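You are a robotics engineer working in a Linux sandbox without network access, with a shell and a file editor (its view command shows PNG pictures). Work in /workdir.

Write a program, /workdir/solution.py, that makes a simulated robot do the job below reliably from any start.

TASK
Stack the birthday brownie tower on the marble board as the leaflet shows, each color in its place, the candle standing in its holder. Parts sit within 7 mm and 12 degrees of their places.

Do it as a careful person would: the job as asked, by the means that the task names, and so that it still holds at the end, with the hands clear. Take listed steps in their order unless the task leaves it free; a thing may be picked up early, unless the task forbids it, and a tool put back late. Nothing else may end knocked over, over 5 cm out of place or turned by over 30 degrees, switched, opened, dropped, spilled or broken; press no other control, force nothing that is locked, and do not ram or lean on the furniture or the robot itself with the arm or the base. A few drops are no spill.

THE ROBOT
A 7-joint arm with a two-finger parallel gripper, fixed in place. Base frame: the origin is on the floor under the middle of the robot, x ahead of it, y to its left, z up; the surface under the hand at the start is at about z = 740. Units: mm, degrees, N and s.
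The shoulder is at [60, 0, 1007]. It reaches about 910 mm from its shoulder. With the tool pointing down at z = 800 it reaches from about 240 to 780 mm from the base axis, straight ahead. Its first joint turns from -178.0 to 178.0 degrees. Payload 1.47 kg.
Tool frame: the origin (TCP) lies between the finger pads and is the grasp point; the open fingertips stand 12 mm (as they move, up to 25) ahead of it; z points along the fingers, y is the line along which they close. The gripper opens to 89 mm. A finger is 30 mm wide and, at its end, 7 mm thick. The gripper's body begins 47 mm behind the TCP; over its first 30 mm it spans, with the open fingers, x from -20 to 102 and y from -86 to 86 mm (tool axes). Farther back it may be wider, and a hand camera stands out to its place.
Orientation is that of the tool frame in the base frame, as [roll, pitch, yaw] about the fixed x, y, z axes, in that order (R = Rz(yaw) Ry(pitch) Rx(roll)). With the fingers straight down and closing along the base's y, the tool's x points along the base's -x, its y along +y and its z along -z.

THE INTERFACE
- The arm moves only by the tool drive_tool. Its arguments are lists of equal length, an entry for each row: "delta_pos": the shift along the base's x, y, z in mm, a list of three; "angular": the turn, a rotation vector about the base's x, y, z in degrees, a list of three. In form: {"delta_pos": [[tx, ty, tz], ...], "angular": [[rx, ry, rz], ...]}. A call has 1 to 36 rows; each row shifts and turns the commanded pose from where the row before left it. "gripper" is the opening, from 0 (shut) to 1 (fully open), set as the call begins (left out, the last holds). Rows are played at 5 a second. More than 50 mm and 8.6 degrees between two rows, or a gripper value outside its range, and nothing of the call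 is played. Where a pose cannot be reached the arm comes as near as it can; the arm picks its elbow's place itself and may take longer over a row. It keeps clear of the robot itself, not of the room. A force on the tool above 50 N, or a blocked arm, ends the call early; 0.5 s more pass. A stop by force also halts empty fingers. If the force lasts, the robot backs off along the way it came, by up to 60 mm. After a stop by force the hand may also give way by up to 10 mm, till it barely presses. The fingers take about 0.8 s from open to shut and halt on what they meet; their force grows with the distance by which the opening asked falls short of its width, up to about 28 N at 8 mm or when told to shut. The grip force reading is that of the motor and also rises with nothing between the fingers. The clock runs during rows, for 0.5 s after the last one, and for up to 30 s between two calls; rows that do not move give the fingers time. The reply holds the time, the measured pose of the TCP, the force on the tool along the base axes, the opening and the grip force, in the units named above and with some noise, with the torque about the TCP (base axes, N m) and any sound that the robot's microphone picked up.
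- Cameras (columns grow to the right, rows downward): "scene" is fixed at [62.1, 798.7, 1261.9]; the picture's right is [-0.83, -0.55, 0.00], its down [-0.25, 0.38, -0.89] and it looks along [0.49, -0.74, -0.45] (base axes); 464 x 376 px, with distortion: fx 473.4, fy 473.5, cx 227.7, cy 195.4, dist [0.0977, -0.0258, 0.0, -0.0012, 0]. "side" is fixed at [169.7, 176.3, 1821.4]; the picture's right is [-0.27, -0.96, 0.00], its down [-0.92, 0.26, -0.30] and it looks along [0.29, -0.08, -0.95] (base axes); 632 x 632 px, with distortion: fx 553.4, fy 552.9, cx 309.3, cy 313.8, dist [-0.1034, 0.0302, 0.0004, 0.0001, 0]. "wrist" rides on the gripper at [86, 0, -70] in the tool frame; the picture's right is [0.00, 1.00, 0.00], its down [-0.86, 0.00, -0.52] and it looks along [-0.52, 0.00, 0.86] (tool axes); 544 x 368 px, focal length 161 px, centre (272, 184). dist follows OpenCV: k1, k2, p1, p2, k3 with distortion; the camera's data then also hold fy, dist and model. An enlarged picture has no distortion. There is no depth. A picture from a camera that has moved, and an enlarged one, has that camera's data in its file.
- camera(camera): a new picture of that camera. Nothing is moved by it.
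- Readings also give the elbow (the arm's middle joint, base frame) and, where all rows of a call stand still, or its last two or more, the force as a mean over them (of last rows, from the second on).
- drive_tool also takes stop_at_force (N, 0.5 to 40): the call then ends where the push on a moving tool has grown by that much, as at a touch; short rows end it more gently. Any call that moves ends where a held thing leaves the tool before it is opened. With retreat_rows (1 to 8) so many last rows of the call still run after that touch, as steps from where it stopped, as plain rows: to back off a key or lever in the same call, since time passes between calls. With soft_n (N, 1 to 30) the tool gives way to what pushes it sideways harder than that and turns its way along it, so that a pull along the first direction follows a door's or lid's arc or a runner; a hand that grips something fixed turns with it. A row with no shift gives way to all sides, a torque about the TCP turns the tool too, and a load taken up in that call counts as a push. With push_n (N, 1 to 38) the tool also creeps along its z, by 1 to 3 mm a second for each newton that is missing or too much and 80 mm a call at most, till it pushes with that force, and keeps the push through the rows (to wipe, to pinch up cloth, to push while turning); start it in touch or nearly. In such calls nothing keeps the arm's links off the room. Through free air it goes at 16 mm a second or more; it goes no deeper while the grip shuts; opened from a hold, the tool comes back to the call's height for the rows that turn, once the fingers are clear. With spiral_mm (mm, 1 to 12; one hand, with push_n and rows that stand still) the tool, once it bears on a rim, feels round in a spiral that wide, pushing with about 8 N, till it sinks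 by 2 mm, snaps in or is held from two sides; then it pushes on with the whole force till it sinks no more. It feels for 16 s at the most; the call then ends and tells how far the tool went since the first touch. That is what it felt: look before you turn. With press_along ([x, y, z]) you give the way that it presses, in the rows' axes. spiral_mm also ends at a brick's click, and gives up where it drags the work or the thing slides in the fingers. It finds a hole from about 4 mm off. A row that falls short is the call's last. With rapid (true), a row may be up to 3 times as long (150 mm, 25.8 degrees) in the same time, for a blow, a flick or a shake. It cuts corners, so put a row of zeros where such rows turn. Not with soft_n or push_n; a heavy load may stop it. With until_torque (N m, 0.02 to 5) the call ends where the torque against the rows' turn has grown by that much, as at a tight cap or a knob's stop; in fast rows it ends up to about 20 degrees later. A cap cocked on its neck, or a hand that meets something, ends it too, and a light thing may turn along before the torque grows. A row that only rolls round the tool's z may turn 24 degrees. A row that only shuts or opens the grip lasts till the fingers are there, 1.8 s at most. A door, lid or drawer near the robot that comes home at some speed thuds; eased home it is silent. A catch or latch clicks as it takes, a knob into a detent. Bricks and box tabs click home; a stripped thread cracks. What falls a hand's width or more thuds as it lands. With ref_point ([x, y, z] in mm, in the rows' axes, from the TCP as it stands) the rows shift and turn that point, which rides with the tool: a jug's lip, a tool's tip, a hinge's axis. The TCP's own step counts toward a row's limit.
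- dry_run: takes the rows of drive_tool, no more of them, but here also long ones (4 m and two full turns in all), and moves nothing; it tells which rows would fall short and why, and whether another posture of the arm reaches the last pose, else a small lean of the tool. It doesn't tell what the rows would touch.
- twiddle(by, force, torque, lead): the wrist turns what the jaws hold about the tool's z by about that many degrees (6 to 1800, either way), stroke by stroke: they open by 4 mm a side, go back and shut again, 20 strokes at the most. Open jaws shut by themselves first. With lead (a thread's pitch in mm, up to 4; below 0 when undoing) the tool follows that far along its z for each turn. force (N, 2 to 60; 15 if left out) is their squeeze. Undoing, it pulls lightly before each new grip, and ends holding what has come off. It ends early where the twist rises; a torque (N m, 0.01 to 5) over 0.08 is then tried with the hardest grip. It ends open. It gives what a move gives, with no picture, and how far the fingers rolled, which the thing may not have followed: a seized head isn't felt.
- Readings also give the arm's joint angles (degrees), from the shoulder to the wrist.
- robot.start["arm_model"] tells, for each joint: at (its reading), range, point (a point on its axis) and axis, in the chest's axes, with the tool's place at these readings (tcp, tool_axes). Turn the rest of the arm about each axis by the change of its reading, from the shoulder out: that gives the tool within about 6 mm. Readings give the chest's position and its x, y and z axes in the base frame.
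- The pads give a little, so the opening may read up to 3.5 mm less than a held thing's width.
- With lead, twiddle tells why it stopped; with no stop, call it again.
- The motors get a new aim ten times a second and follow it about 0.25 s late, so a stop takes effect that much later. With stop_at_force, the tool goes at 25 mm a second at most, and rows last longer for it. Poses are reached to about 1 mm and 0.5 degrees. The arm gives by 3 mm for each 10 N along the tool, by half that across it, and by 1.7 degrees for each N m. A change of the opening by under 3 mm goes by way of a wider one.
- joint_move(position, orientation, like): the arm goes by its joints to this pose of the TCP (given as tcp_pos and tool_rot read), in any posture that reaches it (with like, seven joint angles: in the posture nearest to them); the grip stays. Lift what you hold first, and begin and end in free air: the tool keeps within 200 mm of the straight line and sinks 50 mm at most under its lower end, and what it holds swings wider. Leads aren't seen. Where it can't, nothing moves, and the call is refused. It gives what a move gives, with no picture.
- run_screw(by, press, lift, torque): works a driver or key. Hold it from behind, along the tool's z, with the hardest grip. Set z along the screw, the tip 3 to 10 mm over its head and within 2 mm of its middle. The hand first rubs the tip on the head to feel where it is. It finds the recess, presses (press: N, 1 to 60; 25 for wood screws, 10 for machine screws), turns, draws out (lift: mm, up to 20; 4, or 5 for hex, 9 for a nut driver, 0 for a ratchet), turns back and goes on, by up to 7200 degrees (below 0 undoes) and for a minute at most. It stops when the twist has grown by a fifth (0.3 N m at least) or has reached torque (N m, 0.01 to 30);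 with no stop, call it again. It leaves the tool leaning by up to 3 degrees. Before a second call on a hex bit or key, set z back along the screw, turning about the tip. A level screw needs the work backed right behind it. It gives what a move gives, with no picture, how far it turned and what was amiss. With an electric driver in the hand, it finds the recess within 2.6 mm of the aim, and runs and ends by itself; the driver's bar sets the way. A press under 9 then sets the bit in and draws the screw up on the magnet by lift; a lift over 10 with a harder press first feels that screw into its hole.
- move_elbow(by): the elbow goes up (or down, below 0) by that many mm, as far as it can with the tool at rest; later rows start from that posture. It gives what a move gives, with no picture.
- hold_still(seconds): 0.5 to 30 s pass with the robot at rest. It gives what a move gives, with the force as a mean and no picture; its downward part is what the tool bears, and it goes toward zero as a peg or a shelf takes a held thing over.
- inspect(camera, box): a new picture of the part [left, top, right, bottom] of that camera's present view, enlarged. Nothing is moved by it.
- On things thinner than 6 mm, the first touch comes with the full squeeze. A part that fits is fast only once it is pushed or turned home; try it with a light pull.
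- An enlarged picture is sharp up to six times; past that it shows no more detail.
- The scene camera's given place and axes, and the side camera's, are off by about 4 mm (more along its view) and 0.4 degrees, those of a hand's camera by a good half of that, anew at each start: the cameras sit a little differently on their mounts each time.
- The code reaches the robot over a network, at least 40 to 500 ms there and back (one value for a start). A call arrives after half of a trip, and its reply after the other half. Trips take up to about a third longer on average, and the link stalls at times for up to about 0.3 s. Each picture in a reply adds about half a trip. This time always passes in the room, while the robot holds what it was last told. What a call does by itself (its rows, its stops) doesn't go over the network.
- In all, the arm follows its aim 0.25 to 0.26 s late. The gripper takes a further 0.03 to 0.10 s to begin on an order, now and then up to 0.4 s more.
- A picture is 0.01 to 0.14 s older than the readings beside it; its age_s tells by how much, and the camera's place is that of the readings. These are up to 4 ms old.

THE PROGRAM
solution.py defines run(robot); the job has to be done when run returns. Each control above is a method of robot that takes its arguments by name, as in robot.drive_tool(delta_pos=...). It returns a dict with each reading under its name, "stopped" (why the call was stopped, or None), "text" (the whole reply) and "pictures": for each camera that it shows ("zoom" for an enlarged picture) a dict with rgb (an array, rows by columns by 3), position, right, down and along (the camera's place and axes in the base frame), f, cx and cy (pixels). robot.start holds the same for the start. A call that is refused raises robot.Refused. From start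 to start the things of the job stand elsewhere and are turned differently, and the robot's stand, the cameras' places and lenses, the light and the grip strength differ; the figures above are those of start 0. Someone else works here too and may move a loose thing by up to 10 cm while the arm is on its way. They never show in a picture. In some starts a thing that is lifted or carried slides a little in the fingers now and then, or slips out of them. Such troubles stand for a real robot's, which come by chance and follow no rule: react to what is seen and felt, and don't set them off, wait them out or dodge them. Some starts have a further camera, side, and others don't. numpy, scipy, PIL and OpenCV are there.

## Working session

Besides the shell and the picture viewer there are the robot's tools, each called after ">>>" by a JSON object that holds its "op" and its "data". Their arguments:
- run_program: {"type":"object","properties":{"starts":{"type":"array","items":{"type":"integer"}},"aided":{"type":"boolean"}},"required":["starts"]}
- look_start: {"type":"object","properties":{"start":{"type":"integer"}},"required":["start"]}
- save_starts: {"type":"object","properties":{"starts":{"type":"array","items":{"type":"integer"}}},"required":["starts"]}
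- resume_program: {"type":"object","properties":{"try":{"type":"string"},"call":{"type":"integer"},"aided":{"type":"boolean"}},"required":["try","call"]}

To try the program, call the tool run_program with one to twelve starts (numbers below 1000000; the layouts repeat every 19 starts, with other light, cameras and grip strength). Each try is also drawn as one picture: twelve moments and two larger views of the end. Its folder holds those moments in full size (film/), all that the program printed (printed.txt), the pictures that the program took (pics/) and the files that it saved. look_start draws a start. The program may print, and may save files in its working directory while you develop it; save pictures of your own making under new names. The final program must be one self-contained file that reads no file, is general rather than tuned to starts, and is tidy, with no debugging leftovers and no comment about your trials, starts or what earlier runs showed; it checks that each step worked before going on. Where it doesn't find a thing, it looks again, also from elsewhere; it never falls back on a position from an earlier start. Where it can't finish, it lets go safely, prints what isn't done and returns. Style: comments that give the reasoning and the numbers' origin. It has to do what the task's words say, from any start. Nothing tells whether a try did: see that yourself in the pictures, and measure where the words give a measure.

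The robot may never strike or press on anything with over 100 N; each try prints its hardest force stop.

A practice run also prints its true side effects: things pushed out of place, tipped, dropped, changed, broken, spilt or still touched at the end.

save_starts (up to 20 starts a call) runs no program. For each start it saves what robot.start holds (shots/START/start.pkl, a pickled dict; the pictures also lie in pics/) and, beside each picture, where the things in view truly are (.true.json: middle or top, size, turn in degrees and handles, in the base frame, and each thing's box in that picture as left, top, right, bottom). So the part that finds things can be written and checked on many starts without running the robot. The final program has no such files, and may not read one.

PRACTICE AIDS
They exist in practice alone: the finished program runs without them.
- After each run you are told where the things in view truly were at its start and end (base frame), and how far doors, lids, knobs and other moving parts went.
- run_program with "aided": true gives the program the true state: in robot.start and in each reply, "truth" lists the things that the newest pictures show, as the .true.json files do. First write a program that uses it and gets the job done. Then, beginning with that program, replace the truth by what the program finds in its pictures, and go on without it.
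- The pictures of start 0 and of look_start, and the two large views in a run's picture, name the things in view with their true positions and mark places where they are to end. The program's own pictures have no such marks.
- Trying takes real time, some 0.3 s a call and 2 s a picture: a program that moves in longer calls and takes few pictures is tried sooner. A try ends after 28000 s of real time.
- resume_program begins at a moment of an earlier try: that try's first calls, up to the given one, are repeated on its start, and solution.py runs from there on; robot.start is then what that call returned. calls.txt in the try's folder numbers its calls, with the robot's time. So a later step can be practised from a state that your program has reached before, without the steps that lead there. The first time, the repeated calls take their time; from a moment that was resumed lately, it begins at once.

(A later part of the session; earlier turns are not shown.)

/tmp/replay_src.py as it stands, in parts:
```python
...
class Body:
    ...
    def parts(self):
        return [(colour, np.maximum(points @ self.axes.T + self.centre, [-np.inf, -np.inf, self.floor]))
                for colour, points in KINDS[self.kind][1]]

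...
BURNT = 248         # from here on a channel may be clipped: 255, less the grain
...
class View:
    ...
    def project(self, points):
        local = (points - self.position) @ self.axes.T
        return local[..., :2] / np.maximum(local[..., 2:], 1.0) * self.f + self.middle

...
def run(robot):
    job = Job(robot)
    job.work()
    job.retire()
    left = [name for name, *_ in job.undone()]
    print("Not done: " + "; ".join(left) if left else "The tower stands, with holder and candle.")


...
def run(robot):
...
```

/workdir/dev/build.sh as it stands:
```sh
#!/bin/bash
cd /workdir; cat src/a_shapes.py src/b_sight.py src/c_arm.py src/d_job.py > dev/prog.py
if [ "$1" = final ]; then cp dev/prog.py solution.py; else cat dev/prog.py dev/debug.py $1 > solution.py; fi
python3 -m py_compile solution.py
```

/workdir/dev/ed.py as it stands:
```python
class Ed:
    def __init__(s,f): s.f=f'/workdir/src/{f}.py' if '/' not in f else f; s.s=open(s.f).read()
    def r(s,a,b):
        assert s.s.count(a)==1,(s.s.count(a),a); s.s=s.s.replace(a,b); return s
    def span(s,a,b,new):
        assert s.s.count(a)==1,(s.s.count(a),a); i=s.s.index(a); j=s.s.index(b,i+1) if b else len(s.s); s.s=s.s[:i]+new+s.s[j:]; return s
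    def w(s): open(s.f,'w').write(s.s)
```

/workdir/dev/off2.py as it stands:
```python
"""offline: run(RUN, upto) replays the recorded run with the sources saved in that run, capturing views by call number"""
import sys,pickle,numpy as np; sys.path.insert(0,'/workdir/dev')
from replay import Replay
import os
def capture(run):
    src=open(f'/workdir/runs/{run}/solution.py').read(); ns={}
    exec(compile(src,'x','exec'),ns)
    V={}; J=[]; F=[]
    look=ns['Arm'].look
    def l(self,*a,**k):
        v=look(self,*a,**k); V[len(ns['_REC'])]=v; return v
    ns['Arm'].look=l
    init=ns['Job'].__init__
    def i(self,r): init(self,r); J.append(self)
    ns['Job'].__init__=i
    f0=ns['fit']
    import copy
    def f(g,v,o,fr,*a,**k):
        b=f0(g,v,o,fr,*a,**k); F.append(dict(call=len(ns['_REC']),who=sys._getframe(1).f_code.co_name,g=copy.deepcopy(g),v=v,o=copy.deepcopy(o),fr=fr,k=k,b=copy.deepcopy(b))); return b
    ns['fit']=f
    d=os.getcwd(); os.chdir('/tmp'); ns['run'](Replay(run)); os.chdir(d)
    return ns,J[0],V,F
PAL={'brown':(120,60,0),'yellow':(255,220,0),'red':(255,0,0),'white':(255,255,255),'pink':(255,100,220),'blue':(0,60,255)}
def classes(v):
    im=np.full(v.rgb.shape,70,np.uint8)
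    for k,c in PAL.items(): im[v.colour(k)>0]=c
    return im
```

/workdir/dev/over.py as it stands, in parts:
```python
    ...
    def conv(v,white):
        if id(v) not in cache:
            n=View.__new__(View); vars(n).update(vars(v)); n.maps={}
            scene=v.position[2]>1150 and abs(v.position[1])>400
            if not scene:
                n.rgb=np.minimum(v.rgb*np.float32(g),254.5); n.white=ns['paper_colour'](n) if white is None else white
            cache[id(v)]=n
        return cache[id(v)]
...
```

```bash
cd /workdir; python3 dev/replay.py 026_start166 | tail -4;  grep -n -B8 '!!' /tmp/trace.txt | head -24 | cut -c1-190; grep -E "^\[16[5-9] " runs/026_start166/trace.txt | cut -c1-190 | tail -12; python3 - <<'E'
import sys; sys.path.insert(0,'dev')
from ed import Ed
Ed('/workdir/dev/over.py').r("n=ns['_fit'](f['g'],vs,f['o'],f['fr'],**f['k'])","n=ns['_fit']([nb(x) for x in f['g']],vs,[nb(x) for x in f['o']],f['fr'],**f['k'])").r("    keys=sorted(V); cache={}\n","""    keys=sorted(V); cache={}
    def nb(x):
        n=ns['Body'](x.kind,x.centre); vars(n).update(vars(x)); return n
""").w()
E
time python3 dev/over.py 380 026_start166 026_start167 026_start169 026_start170 025_start156 032_start202
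```

```text
                                               ^^^^^^^^^^^^^^^^^^^^^^^^^^^^^^^^^^^^^^^^^^^^^^
SystemExit: diverged at 169: hold_still

calls 169 t 251 cpu 8
71-[43 t=72]    j drive_tool [655, 229, 816] [-180, 0, 5] [30, 42, -13, 82, 11, 56, 10]
72-[45 t=75]    fit refit blondie [657.8, 229.7, 760.2] yaw 3.1 lean 0.0 m 0.94 s 1.03 d [1.8, 0.1, 2.4] err [1.8, 0.7, 2.2] 1.1 tilt 0
73-[45 t=75]    fit refit fudge [648.2, 302.3, 757.8] yaw 11.7 lean 0.0 m 0.98 s 0.96 d [-1.3, -0.5, 0.0] err [-0.8, 0.3, -0.2] 0.7 tilt 0
74-[45 t=75]    fit refit iced [580.8, 221.2, 757.8] yaw 6.2 lean 0.0 m 0.87 s 0.92 d [1.5, 0.7, 0.0] err [0.8, -0.8, -0.2] 0.2 tilt 0
75-[47 t=77]    j drive_tool [657, 229, 784] [-180, 0, 4] [30, 46, -12, 82, 11, 53, 11]
76-[49 t=81]   -> [657.2, 228.9, 783.8] [657.75, 229.67, 784.21, 3.13, 0.0] w 42.0 load [0.59, 0.0, 23.6] 0.0
77-[50 t=81]    j drive_tool [636, 6, 833] [180, 0, -2] [17, 30, -19, 101, 12, 51, -5]
78-[50 t=81]    STOP stopped in row 8: the held thing left the tool; the commanded pose is now the measured one
79:[52 t=84] !! fill stopped in row 8: the held thing left the tool; the commanded pose is now the measured one
[165 t=244]    j drive_tool [628, -69, 836] [-180, 0, -3] [-8, 28, 1, 102, -1, 51, -4]
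[167 t=248]    fit measure_load fudge [629.3, -68.9, 809.7] yaw 177.1 lean 1.1 m 0.99 s 0.87 d [-1.1, 0.1, -2.6] err [-0.7, 0.1, -2.3] 0.1 tilt 0
[167 t=248]    fit board_stays board [575.5, -5.7, 748.8] yaw -2.8 lean 0.0 m 0.92 s 0.41 d [-2.6, 0.1, 0.0] err [-2.5, 0.3, -0.2] 0.2 tilt 0
[168 t=250] line_up [631.99, -68.53, 804.79] 0 1.0
[169 t=251]   -> [629.0, -68.6, 828.7] [632.06, -68.31, 828.75, -2.9, -0.2] w 41.7 load [2.45, 0.0, 23.88] -0.2
[169 t=251] lower 33.0
[169 t=251]    j drive_tool [629, -68, 797] [-180, 0, -3] [-8, 32, 1, 103, -1, 46, -3]
026_start166 board 2.0/-0.3 m0.97 (wrist alone 2) marks 14 white err -0.003 -0.011 -0.16
026_start167 board 0.8/-0.2 m0.99 (wrist alone 1) marks 0 white err -0.005 -0.006 -0.19
026_start169 board 1.6/-0.6 m0.97 (wrist alone 2) marks 60 white err -0.018 -0.016 -0.20
026_start170 board 0.1/0.0 m0.99 (wrist alone 0) marks 51 white err -0.012 -0.012 -0.19
025_start156 board 0.1/-0.2 m1.00 (wrist alone 0) marks 76 white err 0.002 -0.008 -0.11
032_start202 board 0.7/-0.1 m0.98 (wrist alone 1) marks 0 white err -0.007 -0.012 -0.19
board_stays   board    n117 shift med 0.4 max 12.7 (170@111) match med 0.90 (was 0.89) min 0.75 (was 0.76 169@176)
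examine       blondie  n 10 shift med 1.0 max 10.1 (156@128) match med 0.76 (was 0.78) min 0.73 (was 0.73 156@212)
examine       candle   n 39 shift med 0.2 max  0.8 (156@201) match med 0.87 (was 0.87) min 0.66 (was 0.66 156@53)
examine       fudge    n 10 shift med 0.1 max  0.6 (167@323) match med 0.94 (was 0.97) min 0.74 (was 0.73 167@323)
examine       holder   n 24 shift med 3.6 max  4.6 (166@301) match med 0.78 (was 0.93) min 0.68 (was 0.93 166@333)
examine       iced     n  6 shift med 0.8 max  1.3 (169@279) match med 0.69 (was 0.88) min 0.68 (was 0.90 169@279)
examine       red      n  2 shift med 0.1 max  0.1 (170@245) match med 0.96 (was 0.94) min 0.96 (was 0.94 170@245)
find_hole     hole     n 12 shift med 0.1 max  0.3 (169@361) match med 0.81 (was 0.85) min 0.72 (was 0.77 167@466)
measure_load  blondie  n 24 shift med 0.3 max  1.6 (202@88) match med 0.98 (was 0.98) min 0.97 (was 0.97 156@96)
measure_load  candle   n 13 shift med 0.0 max  0.4 (156@187) match med 0.91 (was 0.91) min 0.79 (was 0.78 156@187)
measure_load  fudge    n 44 shift med 0.2 max  0.6 (167@333) match med 0.98 (was 0.99) min 0.96 (was 0.99 202@135)
measure_load  holder   n 12 shift med 0.0 max  0.1 (156@436) match med 0.88 (was 0.88) min 0.83 (was 0.86 167@424)
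measure_load  iced     n  6 shift med 10.5 max 13.2 (169@289) match med 0.84 (was 0.96) min 0.79 (was 0.96 202@262)
measure_load  red      n 12 shift med 0.3 max  0.7 (169@226) match med 0.95 (was 0.93) min 0.88 (was 0.87 156@384)
refit         blondie  n212 shift med 0.2 max 20.3 (166@128) match med 0.96 (was 0.97) min 0.52 (was 0.97 166@128)
refit         candle   n  8 shift med 0.1 max  0.1 (166@349) match med 0.81 (was 0.81) min 0.63 (was 0.63 156@174)
refit         fudge    n410 shift med 0.2 max  2.9 (167@403) match med 0.97 (was 0.97) min 0.62 (was 0.97 167@33)
refit         holder   n 12 shift med 0.1 max  1.0 (169@361) match med 0.86 (was 0.86) min 0.66 (was 0.85 156@463)
refit         iced     n 60 shift med 0.6 max  2.0 (170@266) match med 0.86 (was 0.88) min 0.62 (was 0.88 170@59)
refit         red      n106 shift med 0.1 max  0.5 (166@226) match med 0.97 (was 0.97) min 0.74 (was 0.71 156@361)
refit         stand    n 11 shift med 0.5 max  0.9 (156@138) match med 0.71 (was 0.72) min 0.69 (was 0.67 167@54)
search        blondie  n 92 shift med 0.4 max 28.1 (156@161) match med 0.74 (was 0.74) min 0.58 (was 0.83 156@161)
search        fudge    n 45 shift med 0.4 max  1.8 (156@22) match med 0.87 (was 0.91) min 0.72 (was 0.87 167@26)
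search        iced     n 43 shift med 0.5 max  2.4 (156@22) match med 0.73 (was 0.79) min 0.71 (was 0.79 167@26)
search        red      n 13 shift med 0.2 max  2.8 (156@22) match med 0.93 (was 0.92) min 0.87 (was 0.90 167@26)
search        stand    n 45 shift med 0.5 max  5.1 (156@22) match med 0.78 (was 0.76) min 0.57 (was 0.72 156@22)
real	1m35.513s
user	2m40.392s
sys	0m4.008s
```

```bash
cd /workdir; python3 - <<'E'
import sys; sys.path.insert(0,'dev')
from ed import Ed
e=Ed('b_sight')
e.r('''        """Maps of u, v and light. A burnt-out channel is brighter than it shows, so it is raised to what the
        next one suggests: all that is bright here is white, or else warm with u about half of v."""
        red, green, blue = np.moveaxis(np.log((self.rgb + 4) / (self.white + 4)), 2, 0).astype(np.float32)
        burnt = self.rgb > BURNT
        np.maximum(green, blue, out=green, where=burnt[..., 1])
        np.maximum(red, 1.5 * green - 0.5 * blue, out=red, where=burnt[..., 0])
        return red - green, green - blue, red
''','''        """Maps of u, v and light. A burnt-out channel is brighter than it shows, so it is raised to what the
        others suggest: all that is so bright is white, yellow (u = v / 2) or pink (u = -2 v)."""
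        red, green, blue = np.moveaxis(np.log((self.rgb + 4) / (self.white + 4)), 2, 0).astype(np.float32)
        burnt = self.rgb > BURNT
        np.maximum(green, blue, out=green, where=burnt[..., 1])
        v = green - blue
        np.maximum(red, green + np.maximum(v / 2, -2 * v), out=red, where=burnt[..., 0])
        return red - green, v, red
''').r("1.82, 1.55 and 1.35","2.12, 1.79 and 1.54").r("[1.82, 1.55, 1.35]","[2.12, 1.79, 1.54]").w()
e=Ed('/workdir/dev/off2.py')
e.r("    init=ns['Job'].__init__\n","""    vi=ns['View'].__init__
    def vinit(self,picture,*a,**k): vi(self,picture,*a,**k); self.raw=picture['rgb']
    ns['View'].__init__=vinit
    init=ns['Job'].__init__
""").w()
e=Ed('/workdir/dev/over.py')
e.r("n.rgb=np.minimum(v.rgb*np.float32(g),254.5);","n.rgb=ns['cv2'].GaussianBlur(np.minimum(v.raw*np.float32(g),254.5),(0,0),.8);")
e.r("    R=[]\n","""    R=[]
    show=[int(c.split('@')[1]) for c in os.environ.get('SHOW','').split() if run.endswith(c.split('@')[0])]
    for c in show:
        from off2 import classes
        k=max(k for k in keys if k<=c); v=conv(V[k],white); cv2=ns['cv2']
        im=np.hstack([v.rgb.astype(np.uint8),classes(v),classes(V[k])])
        for f in F:
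            if f['call']==c and len(f['v'])==1:
                n=ns['_fit']([nb(x) for x in f['g']],[v],[nb(x) for x in f['o']],f['fr'],**f['k'])
                for body,off in ((n,v.rgb.shape[1]),(nb(f['b']),2*v.rgb.shape[1])):
                    for _,pts in body.parts(): cv2.polylines(im,[cv2.convexHull((v.project(pts)+[off,0]).astype(np.int32))],True,(0,255,0),1)
        cv2.imwrite(f'/tmp/show_{run[-3:]}_{c}.png',cv2.resize(im,(1260,284),interpolation=cv2.INTER_AREA)[...,::-1])
    if 'SHOW' in os.environ: return txt,R
""").w()
E
rm -f /tmp/show_*; SHOW="169@289 202@262 166@128 166@333 170@59 167@33" python3 dev/over.py 430 026_start166 026_start167 026_start169 026_start170 032_start202; python3 -c "
import glob,cv2,numpy as np
F=sorted(glob.glob('/tmp/show_*'));print(F);cv2.imwrite('/tmp/m.png',np.vstack([cv2.imread(f) for f in F]))"
```

```text
026_start166 board 9.5/-0.1 m0.94 (wrist alone 295) marks 8 white err -0.001 0.004 -0.06
026_start167 board 3.1/-0.4 m0.96 (wrist alone 39) marks 0 white err 0.001 0.008 -0.07
026_start169 board 5.3/-0.1 m0.93 (wrist alone 5) marks 121 white err -0.003 -0.000 -0.21
026_start170 board 1.6/0.1 m0.98 (wrist alone 0) marks 140 white err 0.001 0.004 -0.13
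032_start202 board 5.2/-0.3 m0.93 (wrist alone 5) marks 0 white err 0.008 0.005 -0.08
['/tmp/show_166_128.png', '/tmp/show_166_333.png', '/tmp/show_167_33.png', '/tmp/show_169_289.png', '/tmp/show_170_59.png', '/tmp/show_202_262.png']
```

View /tmp/m.png

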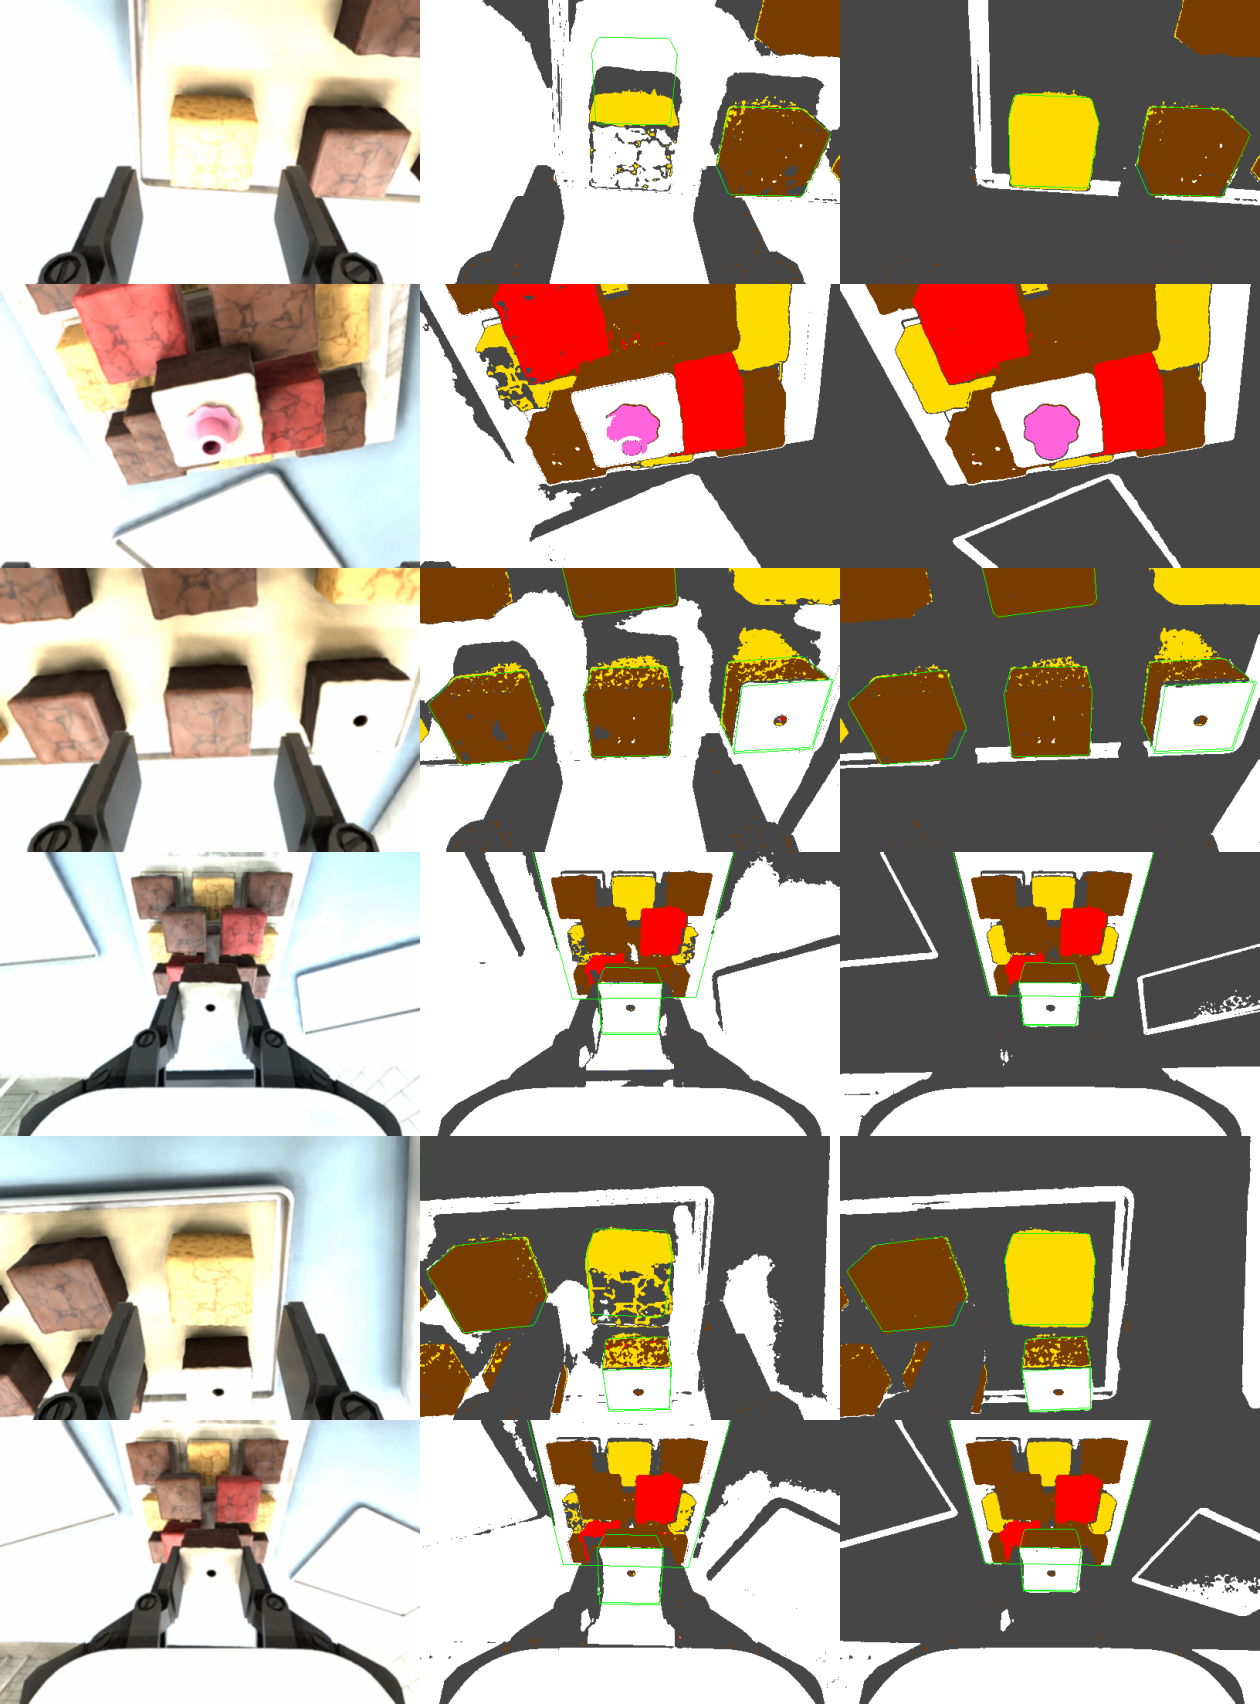

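```bash
cd /workdir; python3 - <<'E'
import cv2,numpy as np,glob
for r,n in (('034_start209','004'),('034_start208','004'),('034_start207','004'),('034_start206','004'),('034_start210','004')):
    im=cv2.imread(f'runs/{r}/pics/{n}_zoom.png')[...,::-1]
    f=np.vstack([im[235:262,172:186].reshape(-1,3),im[235:262,358:372].reshape(-1,3)])
    print(r,np.median(f,0),np.median(im[20:100,450:530].reshape(-1,3),0),np.median(im[150:200,245:295].reshape(-1,3),0))
E
dev/build.sh
```

```text
034_start209 [74. 73. 69.] [205. 230. 242.] [255. 255. 254.]
034_start208 [39. 38. 35.] [118. 134. 141.] [244. 232. 210.]
034_start207 [31. 32. 31.] [103. 120. 130.] [215. 211. 194.]
034_start206 [34. 32. 29.] [107. 118. 121.] [225. 208. 183.]
034_start210 [33. 33. 30.] [102. 118. 123.] [218. 210. 189.]
```

>>> {"op": "run_program", "data": {"starts": [209,313], "aided": true}}

```text
start 209: the program ran to its end; ended at 1132 s after 642 calls; force stops 0; side effects: none; picture: runs/040_start209/film.png
truly, at the start (base frame, mm): marble board middle [584.0, 3.0, 749.0], turned -91.0 degrees; fudge brownie middle [457.0, 292.0, 758.0], turned -101.0 degrees; blondie middle [648.0, -344.0, 758.0], turned -76.0 degrees; blondie middle [482.0, 436.0, 758.0], turned -98.0 degrees; blondie middle [557.0, -291.0, 758.0], turned -79.0 degrees; blondie middle [520.0, 208.0, 758.0], turned -103.0 degrees; fudge brownie middle [613.0, -202.0, 758.0], turned -73.0 degrees; fudge brownie middle [545.0, 351.0, 758.0], turned -98.0 degrees; fudge brownie middle [574.0, -362.0, 758.0], turned -76.0 degrees; fudge brownie middle [470.0, 364.0, 758.0], turned -96.0 degrees; red velvet square middle [591.0, -433.0, 758.0], turned -76.0 degrees; fudge brownie middle [532.0, 280.0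, 758.0], turned -95.0 degrees; fudge brownie middle [630.0, -273.0, 758.0], turned -79.0 degrees; red velvet square middle [539.0, -220.0, 758.0], turned -76.0 degrees; iced square middle [445.0, 220.0, 758.0], turned -100.0 degrees; candle holder middle [788.0, -157.0, 762.0], turned -93.0 degrees
truly, at the end (base frame, mm): marble board middle [584.0, 3.0, 749.0], turned -91.0 degrees; fudge brownie middle [643.0, -56.0, 772.0], turned -91.0 degrees; blondie middle [584.0, 59.0, 772.0], turned -2.0 degrees; blondie middle [583.0, -56.0, 772.0], turned -92.0 degrees; blondie middle [525.0, 2.0, 772.0], turned -92.0 degrees; blondie middle [640.0, 0.0, 772.0], turned 179.0 degrees; fudge brownie middle [583.0, 2.0, 772.0], turned -91.0 degrees; fudge brownie middle [529.0, 60.0, 772.0], turned 179.0 degrees; fudge brownie middle [612.0, 31.0, 800.0], turned -92.0 degrees; fudge brownie middle [555.0, -25.0, 800.0], turned 178.0 degrees; red velvet square middle [557.0, 35.0, 800.0], turned -91.0 degrees; fudge brownie middle [645.0, 58.0, 772.0], turned -92.0 degrees; fudge brownie middle [523.0, -54.0, 772.0], turned -1.0 degrees; red velvet square middle [613.0, -26.0, 800.0], turned -2.0 degrees; iced square middle [445.0, 220.0, 758.0], turned -100.0 degrees; candle holder middle [788.0, -157.0, 762.0], turned -93.0 degrees
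Looking again (Mishap): the fudge is no longer where it was
Looking again (Mishap): the iced is not where it seemed to be
Looking again (Mishap): the iced is not where it seemed to be
Looking again (Mishap): the iced is not where it seemed to be
Looking again (Mishap): the iced is not where it seemed to be
Looking again (Mishap): the iced is not where it seemed to be
Looking again (Mishap): the iced is not where it seemed to be
Looking again (Mishap): the iced is not where it seemed to be
Looking again (Mishap): the iced is not where it seemed to be
Looking again (Mishap): the iced is not where it seemed to be
Looking again (Mishap): the iced is not where it seemed to be
Looking again (Mishap): the iced is not where it seemed to be
Looking again (Mishap): the iced is not where it seemed to be
Not done: iced square at (0, 0) of layer 3; holder; candle
off: 1.4 2.2 2.8 1.4 2.0 3.2 3.2 1.4 3.2 1.0 1.0 0.0 3.2 267.0/9deg 271.3
calls 641 t 1132 cpu 145

start 313: the program ran to its end; ended at 467 s after 340 calls; force stops 0; side effects: none; picture: runs/040_start313/film.png
truly, at the start (base frame, mm): marble board middle [598.0, 13.0, 749.0], turned -93.0 degrees; fudge brownie middle [595.0, 264.0, 758.0], turned -80.0 degrees; blondie middle [581.0, -367.0, 758.0], turned -95.0 degrees; blondie middle [567.0, 408.0, 758.0], turned -77.0 degrees; blondie middle [512.0, -287.0, 758.0], turned -98.0 degrees; blondie middle [684.0, 207.0, 758.0], turned -82.0 degrees; fudge brownie middle [594.0, -221.0, 758.0], turned -93.0 degrees; fudge brownie middle [656.0, 351.0, 758.0], turned -77.0 degrees; fudge brownie middle [505.0, -359.0, 758.0], turned -95.0 degrees; fudge brownie middle [581.0, 336.0, 758.0], turned -76.0 degrees; red velvet square middle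 [498.0, -432.0, 758.0], turned -95.0 degrees; fudge brownie middle [670.0, 279.0, 758.0], turned -74.0 degrees; fudge brownie middle [587.0, -294.0, 758.0], turned -98.0 degrees; red velvet square middle [519.0, -214.0, 758.0], turned -95.0 degrees; iced square middle [609.0, 193.0, 758.0], turned -79.0 degrees; candle holder middle [700.0, -145.0, 762.0], turned -74.0 degrees
truly, at the end (base frame, mm): marble board middle [598.0, 13.0, 749.0], turned -93.0 degrees; fudge brownie middle [658.0, 71.0, 772.0], turned -93.0 degrees; blondie middle [602.0, 71.0, 772.0], turned 177.0 degrees; blondie middle [596.0, -46.0, 772.0], turned -3.0 degrees; blondie middle [540.0, 18.0, 772.0], turned -93.0 degrees; blondie middle [655.0, 11.0, 772.0], turned -93.0 degrees; fudge brownie middle [651.0, -49.0, 772.0], turned -93.0 degrees; fudge brownie middle [628.0, 42.0, 800.0], turned -93.0 degrees; fudge brownie middle [569.0, -13.0, 800.0], turned -3.0 degrees; fudge brownie middle [538.0, -43.0, 772.0], turned -93.0 degrees; red velvet square middle [572.0, 46.0, 800.0], turned -93.0 degrees; fudge brownie middle [597.0, 13.0, 772.0], turned -93.0 degrees; fudge brownie middle [542.0, 73.0, 772.0], turned 177.0 degrees; red velvet square middle [626.0, -18.0, 800.0], turned 177.0 degrees; iced square middle [598.0, 12.0, 828.0], turned -93.0 degrees; candle holder middle [598.0, 12.0, 842.0], turned -37.0 degrees
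The tower stands, with holder and candle.
off: 1.0 1.0 2.3 1.5 2.3 4.1 2.3 2.1 2.1 2.0 1.5 1.4 3.2 1.0 1.0
calls 339 t 467 cpu 14
```

```bash
cd /workdir && wc -l src/*.py && cat src/a_shapes.py
```

```text
  232 src/a_shapes.py
  307 src/b_sight.py
  132 src/c_arm.py
  814 src/d_job.py
 1485 total
"""Stacks the birthday brownie tower on the marble board, with holder and candle.

The program keeps a model of everything on the table as simple solids. It places each
solid by fitting its outline to the colours in the pictures, plans the hand's way against
the same solids, and always does the first step of the leaflet that the model shows as
not done. So a thing that was moved or has slipped is simply found and fetched again.

Units: mm, degrees, N. A pose of the hand is [x, y, z, yaw, tilt]: at yaw 0 the fingers
close along y with the camera on the far side, and tilt swings the fingertips towards
the camera's side. The line of closing is always level.
"""
import collections
import copy
import heapq
import itertools
from contextlib import suppress
from functools import partial

import cv2
import numpy as np
from scipy.ndimage import map_coordinates
from scipy.optimize import least_squares, minimize
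from scipy.spatial.transform import Rotation

X, Y, Z = np.eye(3)
CORNERS = np.array(list(itertools.product((-1.0, 1.0), repeat=3)))


class Mishap(Exception):
    """A step did not turn out as planned; the text says what was seen or felt."""


# ---------------------------------------------------------------- geometry

def turn(vector):
    """Rotation matrix of a rotation vector in degrees."""
    return cv2.Rodrigues(np.radians(np.asarray(vector, float)))[0]


def attitude(yaw, tilt):
    return turn(Z * yaw) @ turn(Y * -tilt) @ np.diag([1.0, -1.0, -1.0])


def heading(yaw):
    return turn(Z * yaw)[:, 0]


def bearing(vector):
    return np.degrees(np.arctan2(vector[1], vector[0]))


def wrap(angle, period=360):
    return (angle + period / 2) % period - period / 2


def raised(pose, height):
    return pose + [0, 0, height, 0, 0]


def apart(a, b):
    """Level distance between two points."""
    return np.hypot(a[0] - b[0], a[1] - b[1])


def block(half, bevel=0.0, level=0.0):
    """Corner points of a block with bevelled edges."""
    return np.vstack([CORNERS * (np.array(half) - bevel * (1 - axis)) for axis in (X, Y, Z)]) + Z * level


def lathe(*rings):
    """Points of a convex round solid, from (radius, level) pairs."""
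    return np.array([heading(a) * radius + Z * level for radius, level in rings for a in range(0, 360, 20)])


def gap(ours, theirs):
    """Least gap between two lists of boxes (centre, axes, half size), by separating axes."""
    pairs = np.indices((len(ours), len(theirs))).reshape(2, -1)
    (ca, ra, ha), (cb, rb, hb) = ([np.array(field)[index] for field in zip(*boxes)]
                                  for boxes, index in zip((ours, theirs), pairs))
    rows_a, rows_b = ra.transpose(0, 2, 1), rb.transpose(0, 2, 1)
    crossed = np.cross(rows_a[:, :, None], rows_b[:, None]).reshape(-1, 9, 3)
    axes = np.concatenate([rows_a, rows_b, crossed], axis=1)
    length = np.linalg.norm(axes, axis=2)
    room = (abs(axes @ (cb - ca)[..., None]) - abs(axes @ ra) @ ha[..., None] - abs(axes @ rb) @ hb[..., None])[..., 0]
    return np.where(length > 0.01, room / (length + 1e-9), -np.inf).max(axis=1).min()


# ---------------------------------------------------------------- the things

# Sizes of the kit, as measured in enlarged pictures.
SIDE, HIGH = 42.0, 28.0         # a square
PITCH, CELL = 57.0, 47.0        # the gold outlines on the board
SQUARE_HALF = (SIDE / 2, SIDE / 2, HIGH / 2)
SQUARE = block((20.5, 20.5, 13.6), bevel=1.8)   # its rounded, lumpy outline shows a little smaller
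PLAIN = ("fudge", "blondie", "red")
SQUARES = (*PLAIN, "iced")
PINS = ("holder", "candle")
SINK = {"holder": 15.0, "candle": 12.0}         # the peg's length, and the depth of the holder's bore
REST = {"holder": 56.0, "candle": 90.0}         # the least lean at which it lies still; the holder on peg and flange

# For each kind: half its size, and its convex parts with their colours. The origin is the
# middle and z is up. The holder's flange has its underside at the origin.
KINDS = {
    "fudge": (SQUARE_HALF, [("brown", SQUARE)]),
    "blondie": (SQUARE_HALF, [("yellow", SQUARE)]),
    "red": (SQUARE_HALF, [("red", SQUARE)]),
    "iced": (SQUARE_HALF, [("brown", SQUARE), ("white", block((20, 20, 0.3), level=13.4))]),
    "holder": ((11, 11, 15), [("pink", lathe((0.6, -15), (2, -10), (2, 0))),
                              ("pink", lathe((10.4, 0), (10.4, 2.5))),
                              ("pink", lathe((6.5, 2.5), (6.5, 15)))]),
    "candle": ((3.5, 3.5, 30), [("blue", lathe((2.5, -30), (3.3, -29), (3.3, 25.5), (1, 30)))]),
    "hole": ((3.7, 3.7, 0), [("dark", lathe((3.7, 0)))]),
    "stand": ((50, 20, 11), [("yellow", block((50, 20, 11)))]),
    "board": ((105, 105, 9), [("white", block((105, 105, 9)))]),
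    # An A3 card that leans back by 30 degrees on a folded foot; its box takes in all behind it.
    "leaflet": ((80, 210, 148.5), [("white", np.array([(x, y, z) for y in (-210, 210)
                                                       for x, z in ((-80, -148.5), (-80, 148.5), (80, -56))]))]),
}

# The leaflet's steps 2 to 6 in their order: kind, steps of the grid away from the robot
# and to its left, layer.
PLAN = [("fudge", 0, 0, 0),
        ("blondie", 1, 0, 0), ("blondie", -1, 0, 0), ("blondie", 0, 1, 0), ("blondie", 0, -1, 0),
        ("fudge", 1, 1, 0), ("fudge", 1, -1, 0), ("fudge", -1, 1, 0), ("fudge", -1, -1, 0),
        ("fudge", 0.5, 0.5, 1), ("red", 0.5, -0.5, 1), ("fudge", -0.5, -0.5, 1), ("red", -0.5, 0.5, 1),
        ("iced", 0, 0, 2)]


class Body:
    """A thing of some kind at some place."""

    def __init__(self, kind, centre, axes=np.eye(3), floor=-np.inf):
        self.kind, self.centre, self.axes = kind, np.array(centre, float), axes
        self.half = np.array(KINDS[kind][0], float)
        self.floor = floor      # what is below this level is stuck in a hole, out of sight
        self.match = 0.0        # of the last fit: overlap of outline and colour, 0 to 1
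        self.seen = 0.0         # of the last fit: the share of the outline that the best view had in sight
        self.sure = False       # whether it is known how it lies

    def moved(self, shift, spin=(0, 0, 0)):
        other = copy.copy(self)
        other.centre, other.axes = self.centre + shift, turn(spin) @ self.axes
        return other

    def relative(self, position, axes):
        """The body in the frame of a tool at that place."""
        return Body(self.kind, axes.T @ (self.centre - position), axes.T @ self.axes)

    def become(self, other):
        vars(self).update(vars(other))

    def parts(self):
        return [(colour, np.maximum(points @ self.axes.T + self.centre, [-np.inf, -np.inf, self.floor]))
                for colour, points in KINDS[self.kind][1]]

    @property
    def points(self):
        return np.vstack([points for _, points in self.parts()])

    def along(self, level):
        """The point on its own upright axis at this level."""
        return self.centre + self.axes[:, 2] * level

    @property
    def mouth(self):
        """The middle of its upper face."""
        return self.along(self.half[2])

    @property
    def box(self):
        return self.centre, self.axes, self.half

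    @property
    def top(self):
        return self.centre[2] + abs(self.axes[2]) @ self.half

    @property
    def bottom(self):
        return max(2 * self.centre[2] - self.top, self.floor)

    @property
    def yaw(self):
        return bearing(self.axes[:, 0])

    @property
    def lean(self):
        """Angle from upright."""
        return np.degrees(np.arccos(np.clip(self.axes[2, 2], -1, 1)))


# ---------------------------------------------------------------- the hand

ASKEW = 0.4     # the sine of the angle up to which closing pads surely swivel a thing into line


def fingertip(width):
    """How far the fingertips stand ahead of the TCP at this opening; they move on an arc."""
    return np.interp(width, [0, 12, 42, 50, 60, 89], [25, 25.3, 24, 23.2, 21.2, 12.5])


def upright_tilt(load):
    """The tool's tilt at which a load, given in the tool's frame, stands upright."""
    up = load.axes[:, 2]
    return np.degrees(np.arctan2(up[0], -up[2]))


def plantable(load):
    """Whether a pin that is held like this can be planted: it lies square to the pads, its foot stands
    clear of them, and righting it tilts neither the camera nor the forearm down to the table."""
    foot, up = load.along(-load.half[2]), load.axes[:, 2]
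    clear = min(([x, 0, fingertip(12)] - foot) @ up for x in (-15, 15))
    return clear > SINK[load.kind] - 2 and abs(up[1]) < ASKEW and -35 < upright_tilt(load) < 67


def hand_boxes(position, axes, width):
    """The hand as boxes, measured in side views: those that the wrist camera can see, and those behind it."""
    tip, inner = fingertip(width), width / 2
    finger = [(15, 0, 7, tip - 42, tip),            # blade
              (10, 0, 14, tip - 42, tip - 7.5),     # rib on its back
              (15, 2, 22, tip - 55, tip - 30),      # knuckle
              (15, 6, 45, -47, tip - 50)]           # link
    spans = [((-x, side * (inner + y0), z0), (x, side * (inner + y1), z1))
             for x, y0, y1, z0, z1 in finger for side in (1, -1)]
    spans.append(((-20, -45, -55), (20, 45, -38)))  # palm
    elbows = 55 + 0.35 * width
    behind = [((-10, -elbows, -85), (10, elbows, -35)),     # the links' outer joints
              ((-38, -52, -280), (38, 52, -55)),            # body and wrist
              ((-57, -18, -125), (108, 18, -58))]           # the camera on its stalk, and a box opposite
    return [[(position + axes @ np.mean(span, axis=0), axes, abs(np.subtract(*span)) / 2) for span in group]
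            for group in (spans, behind)]
```

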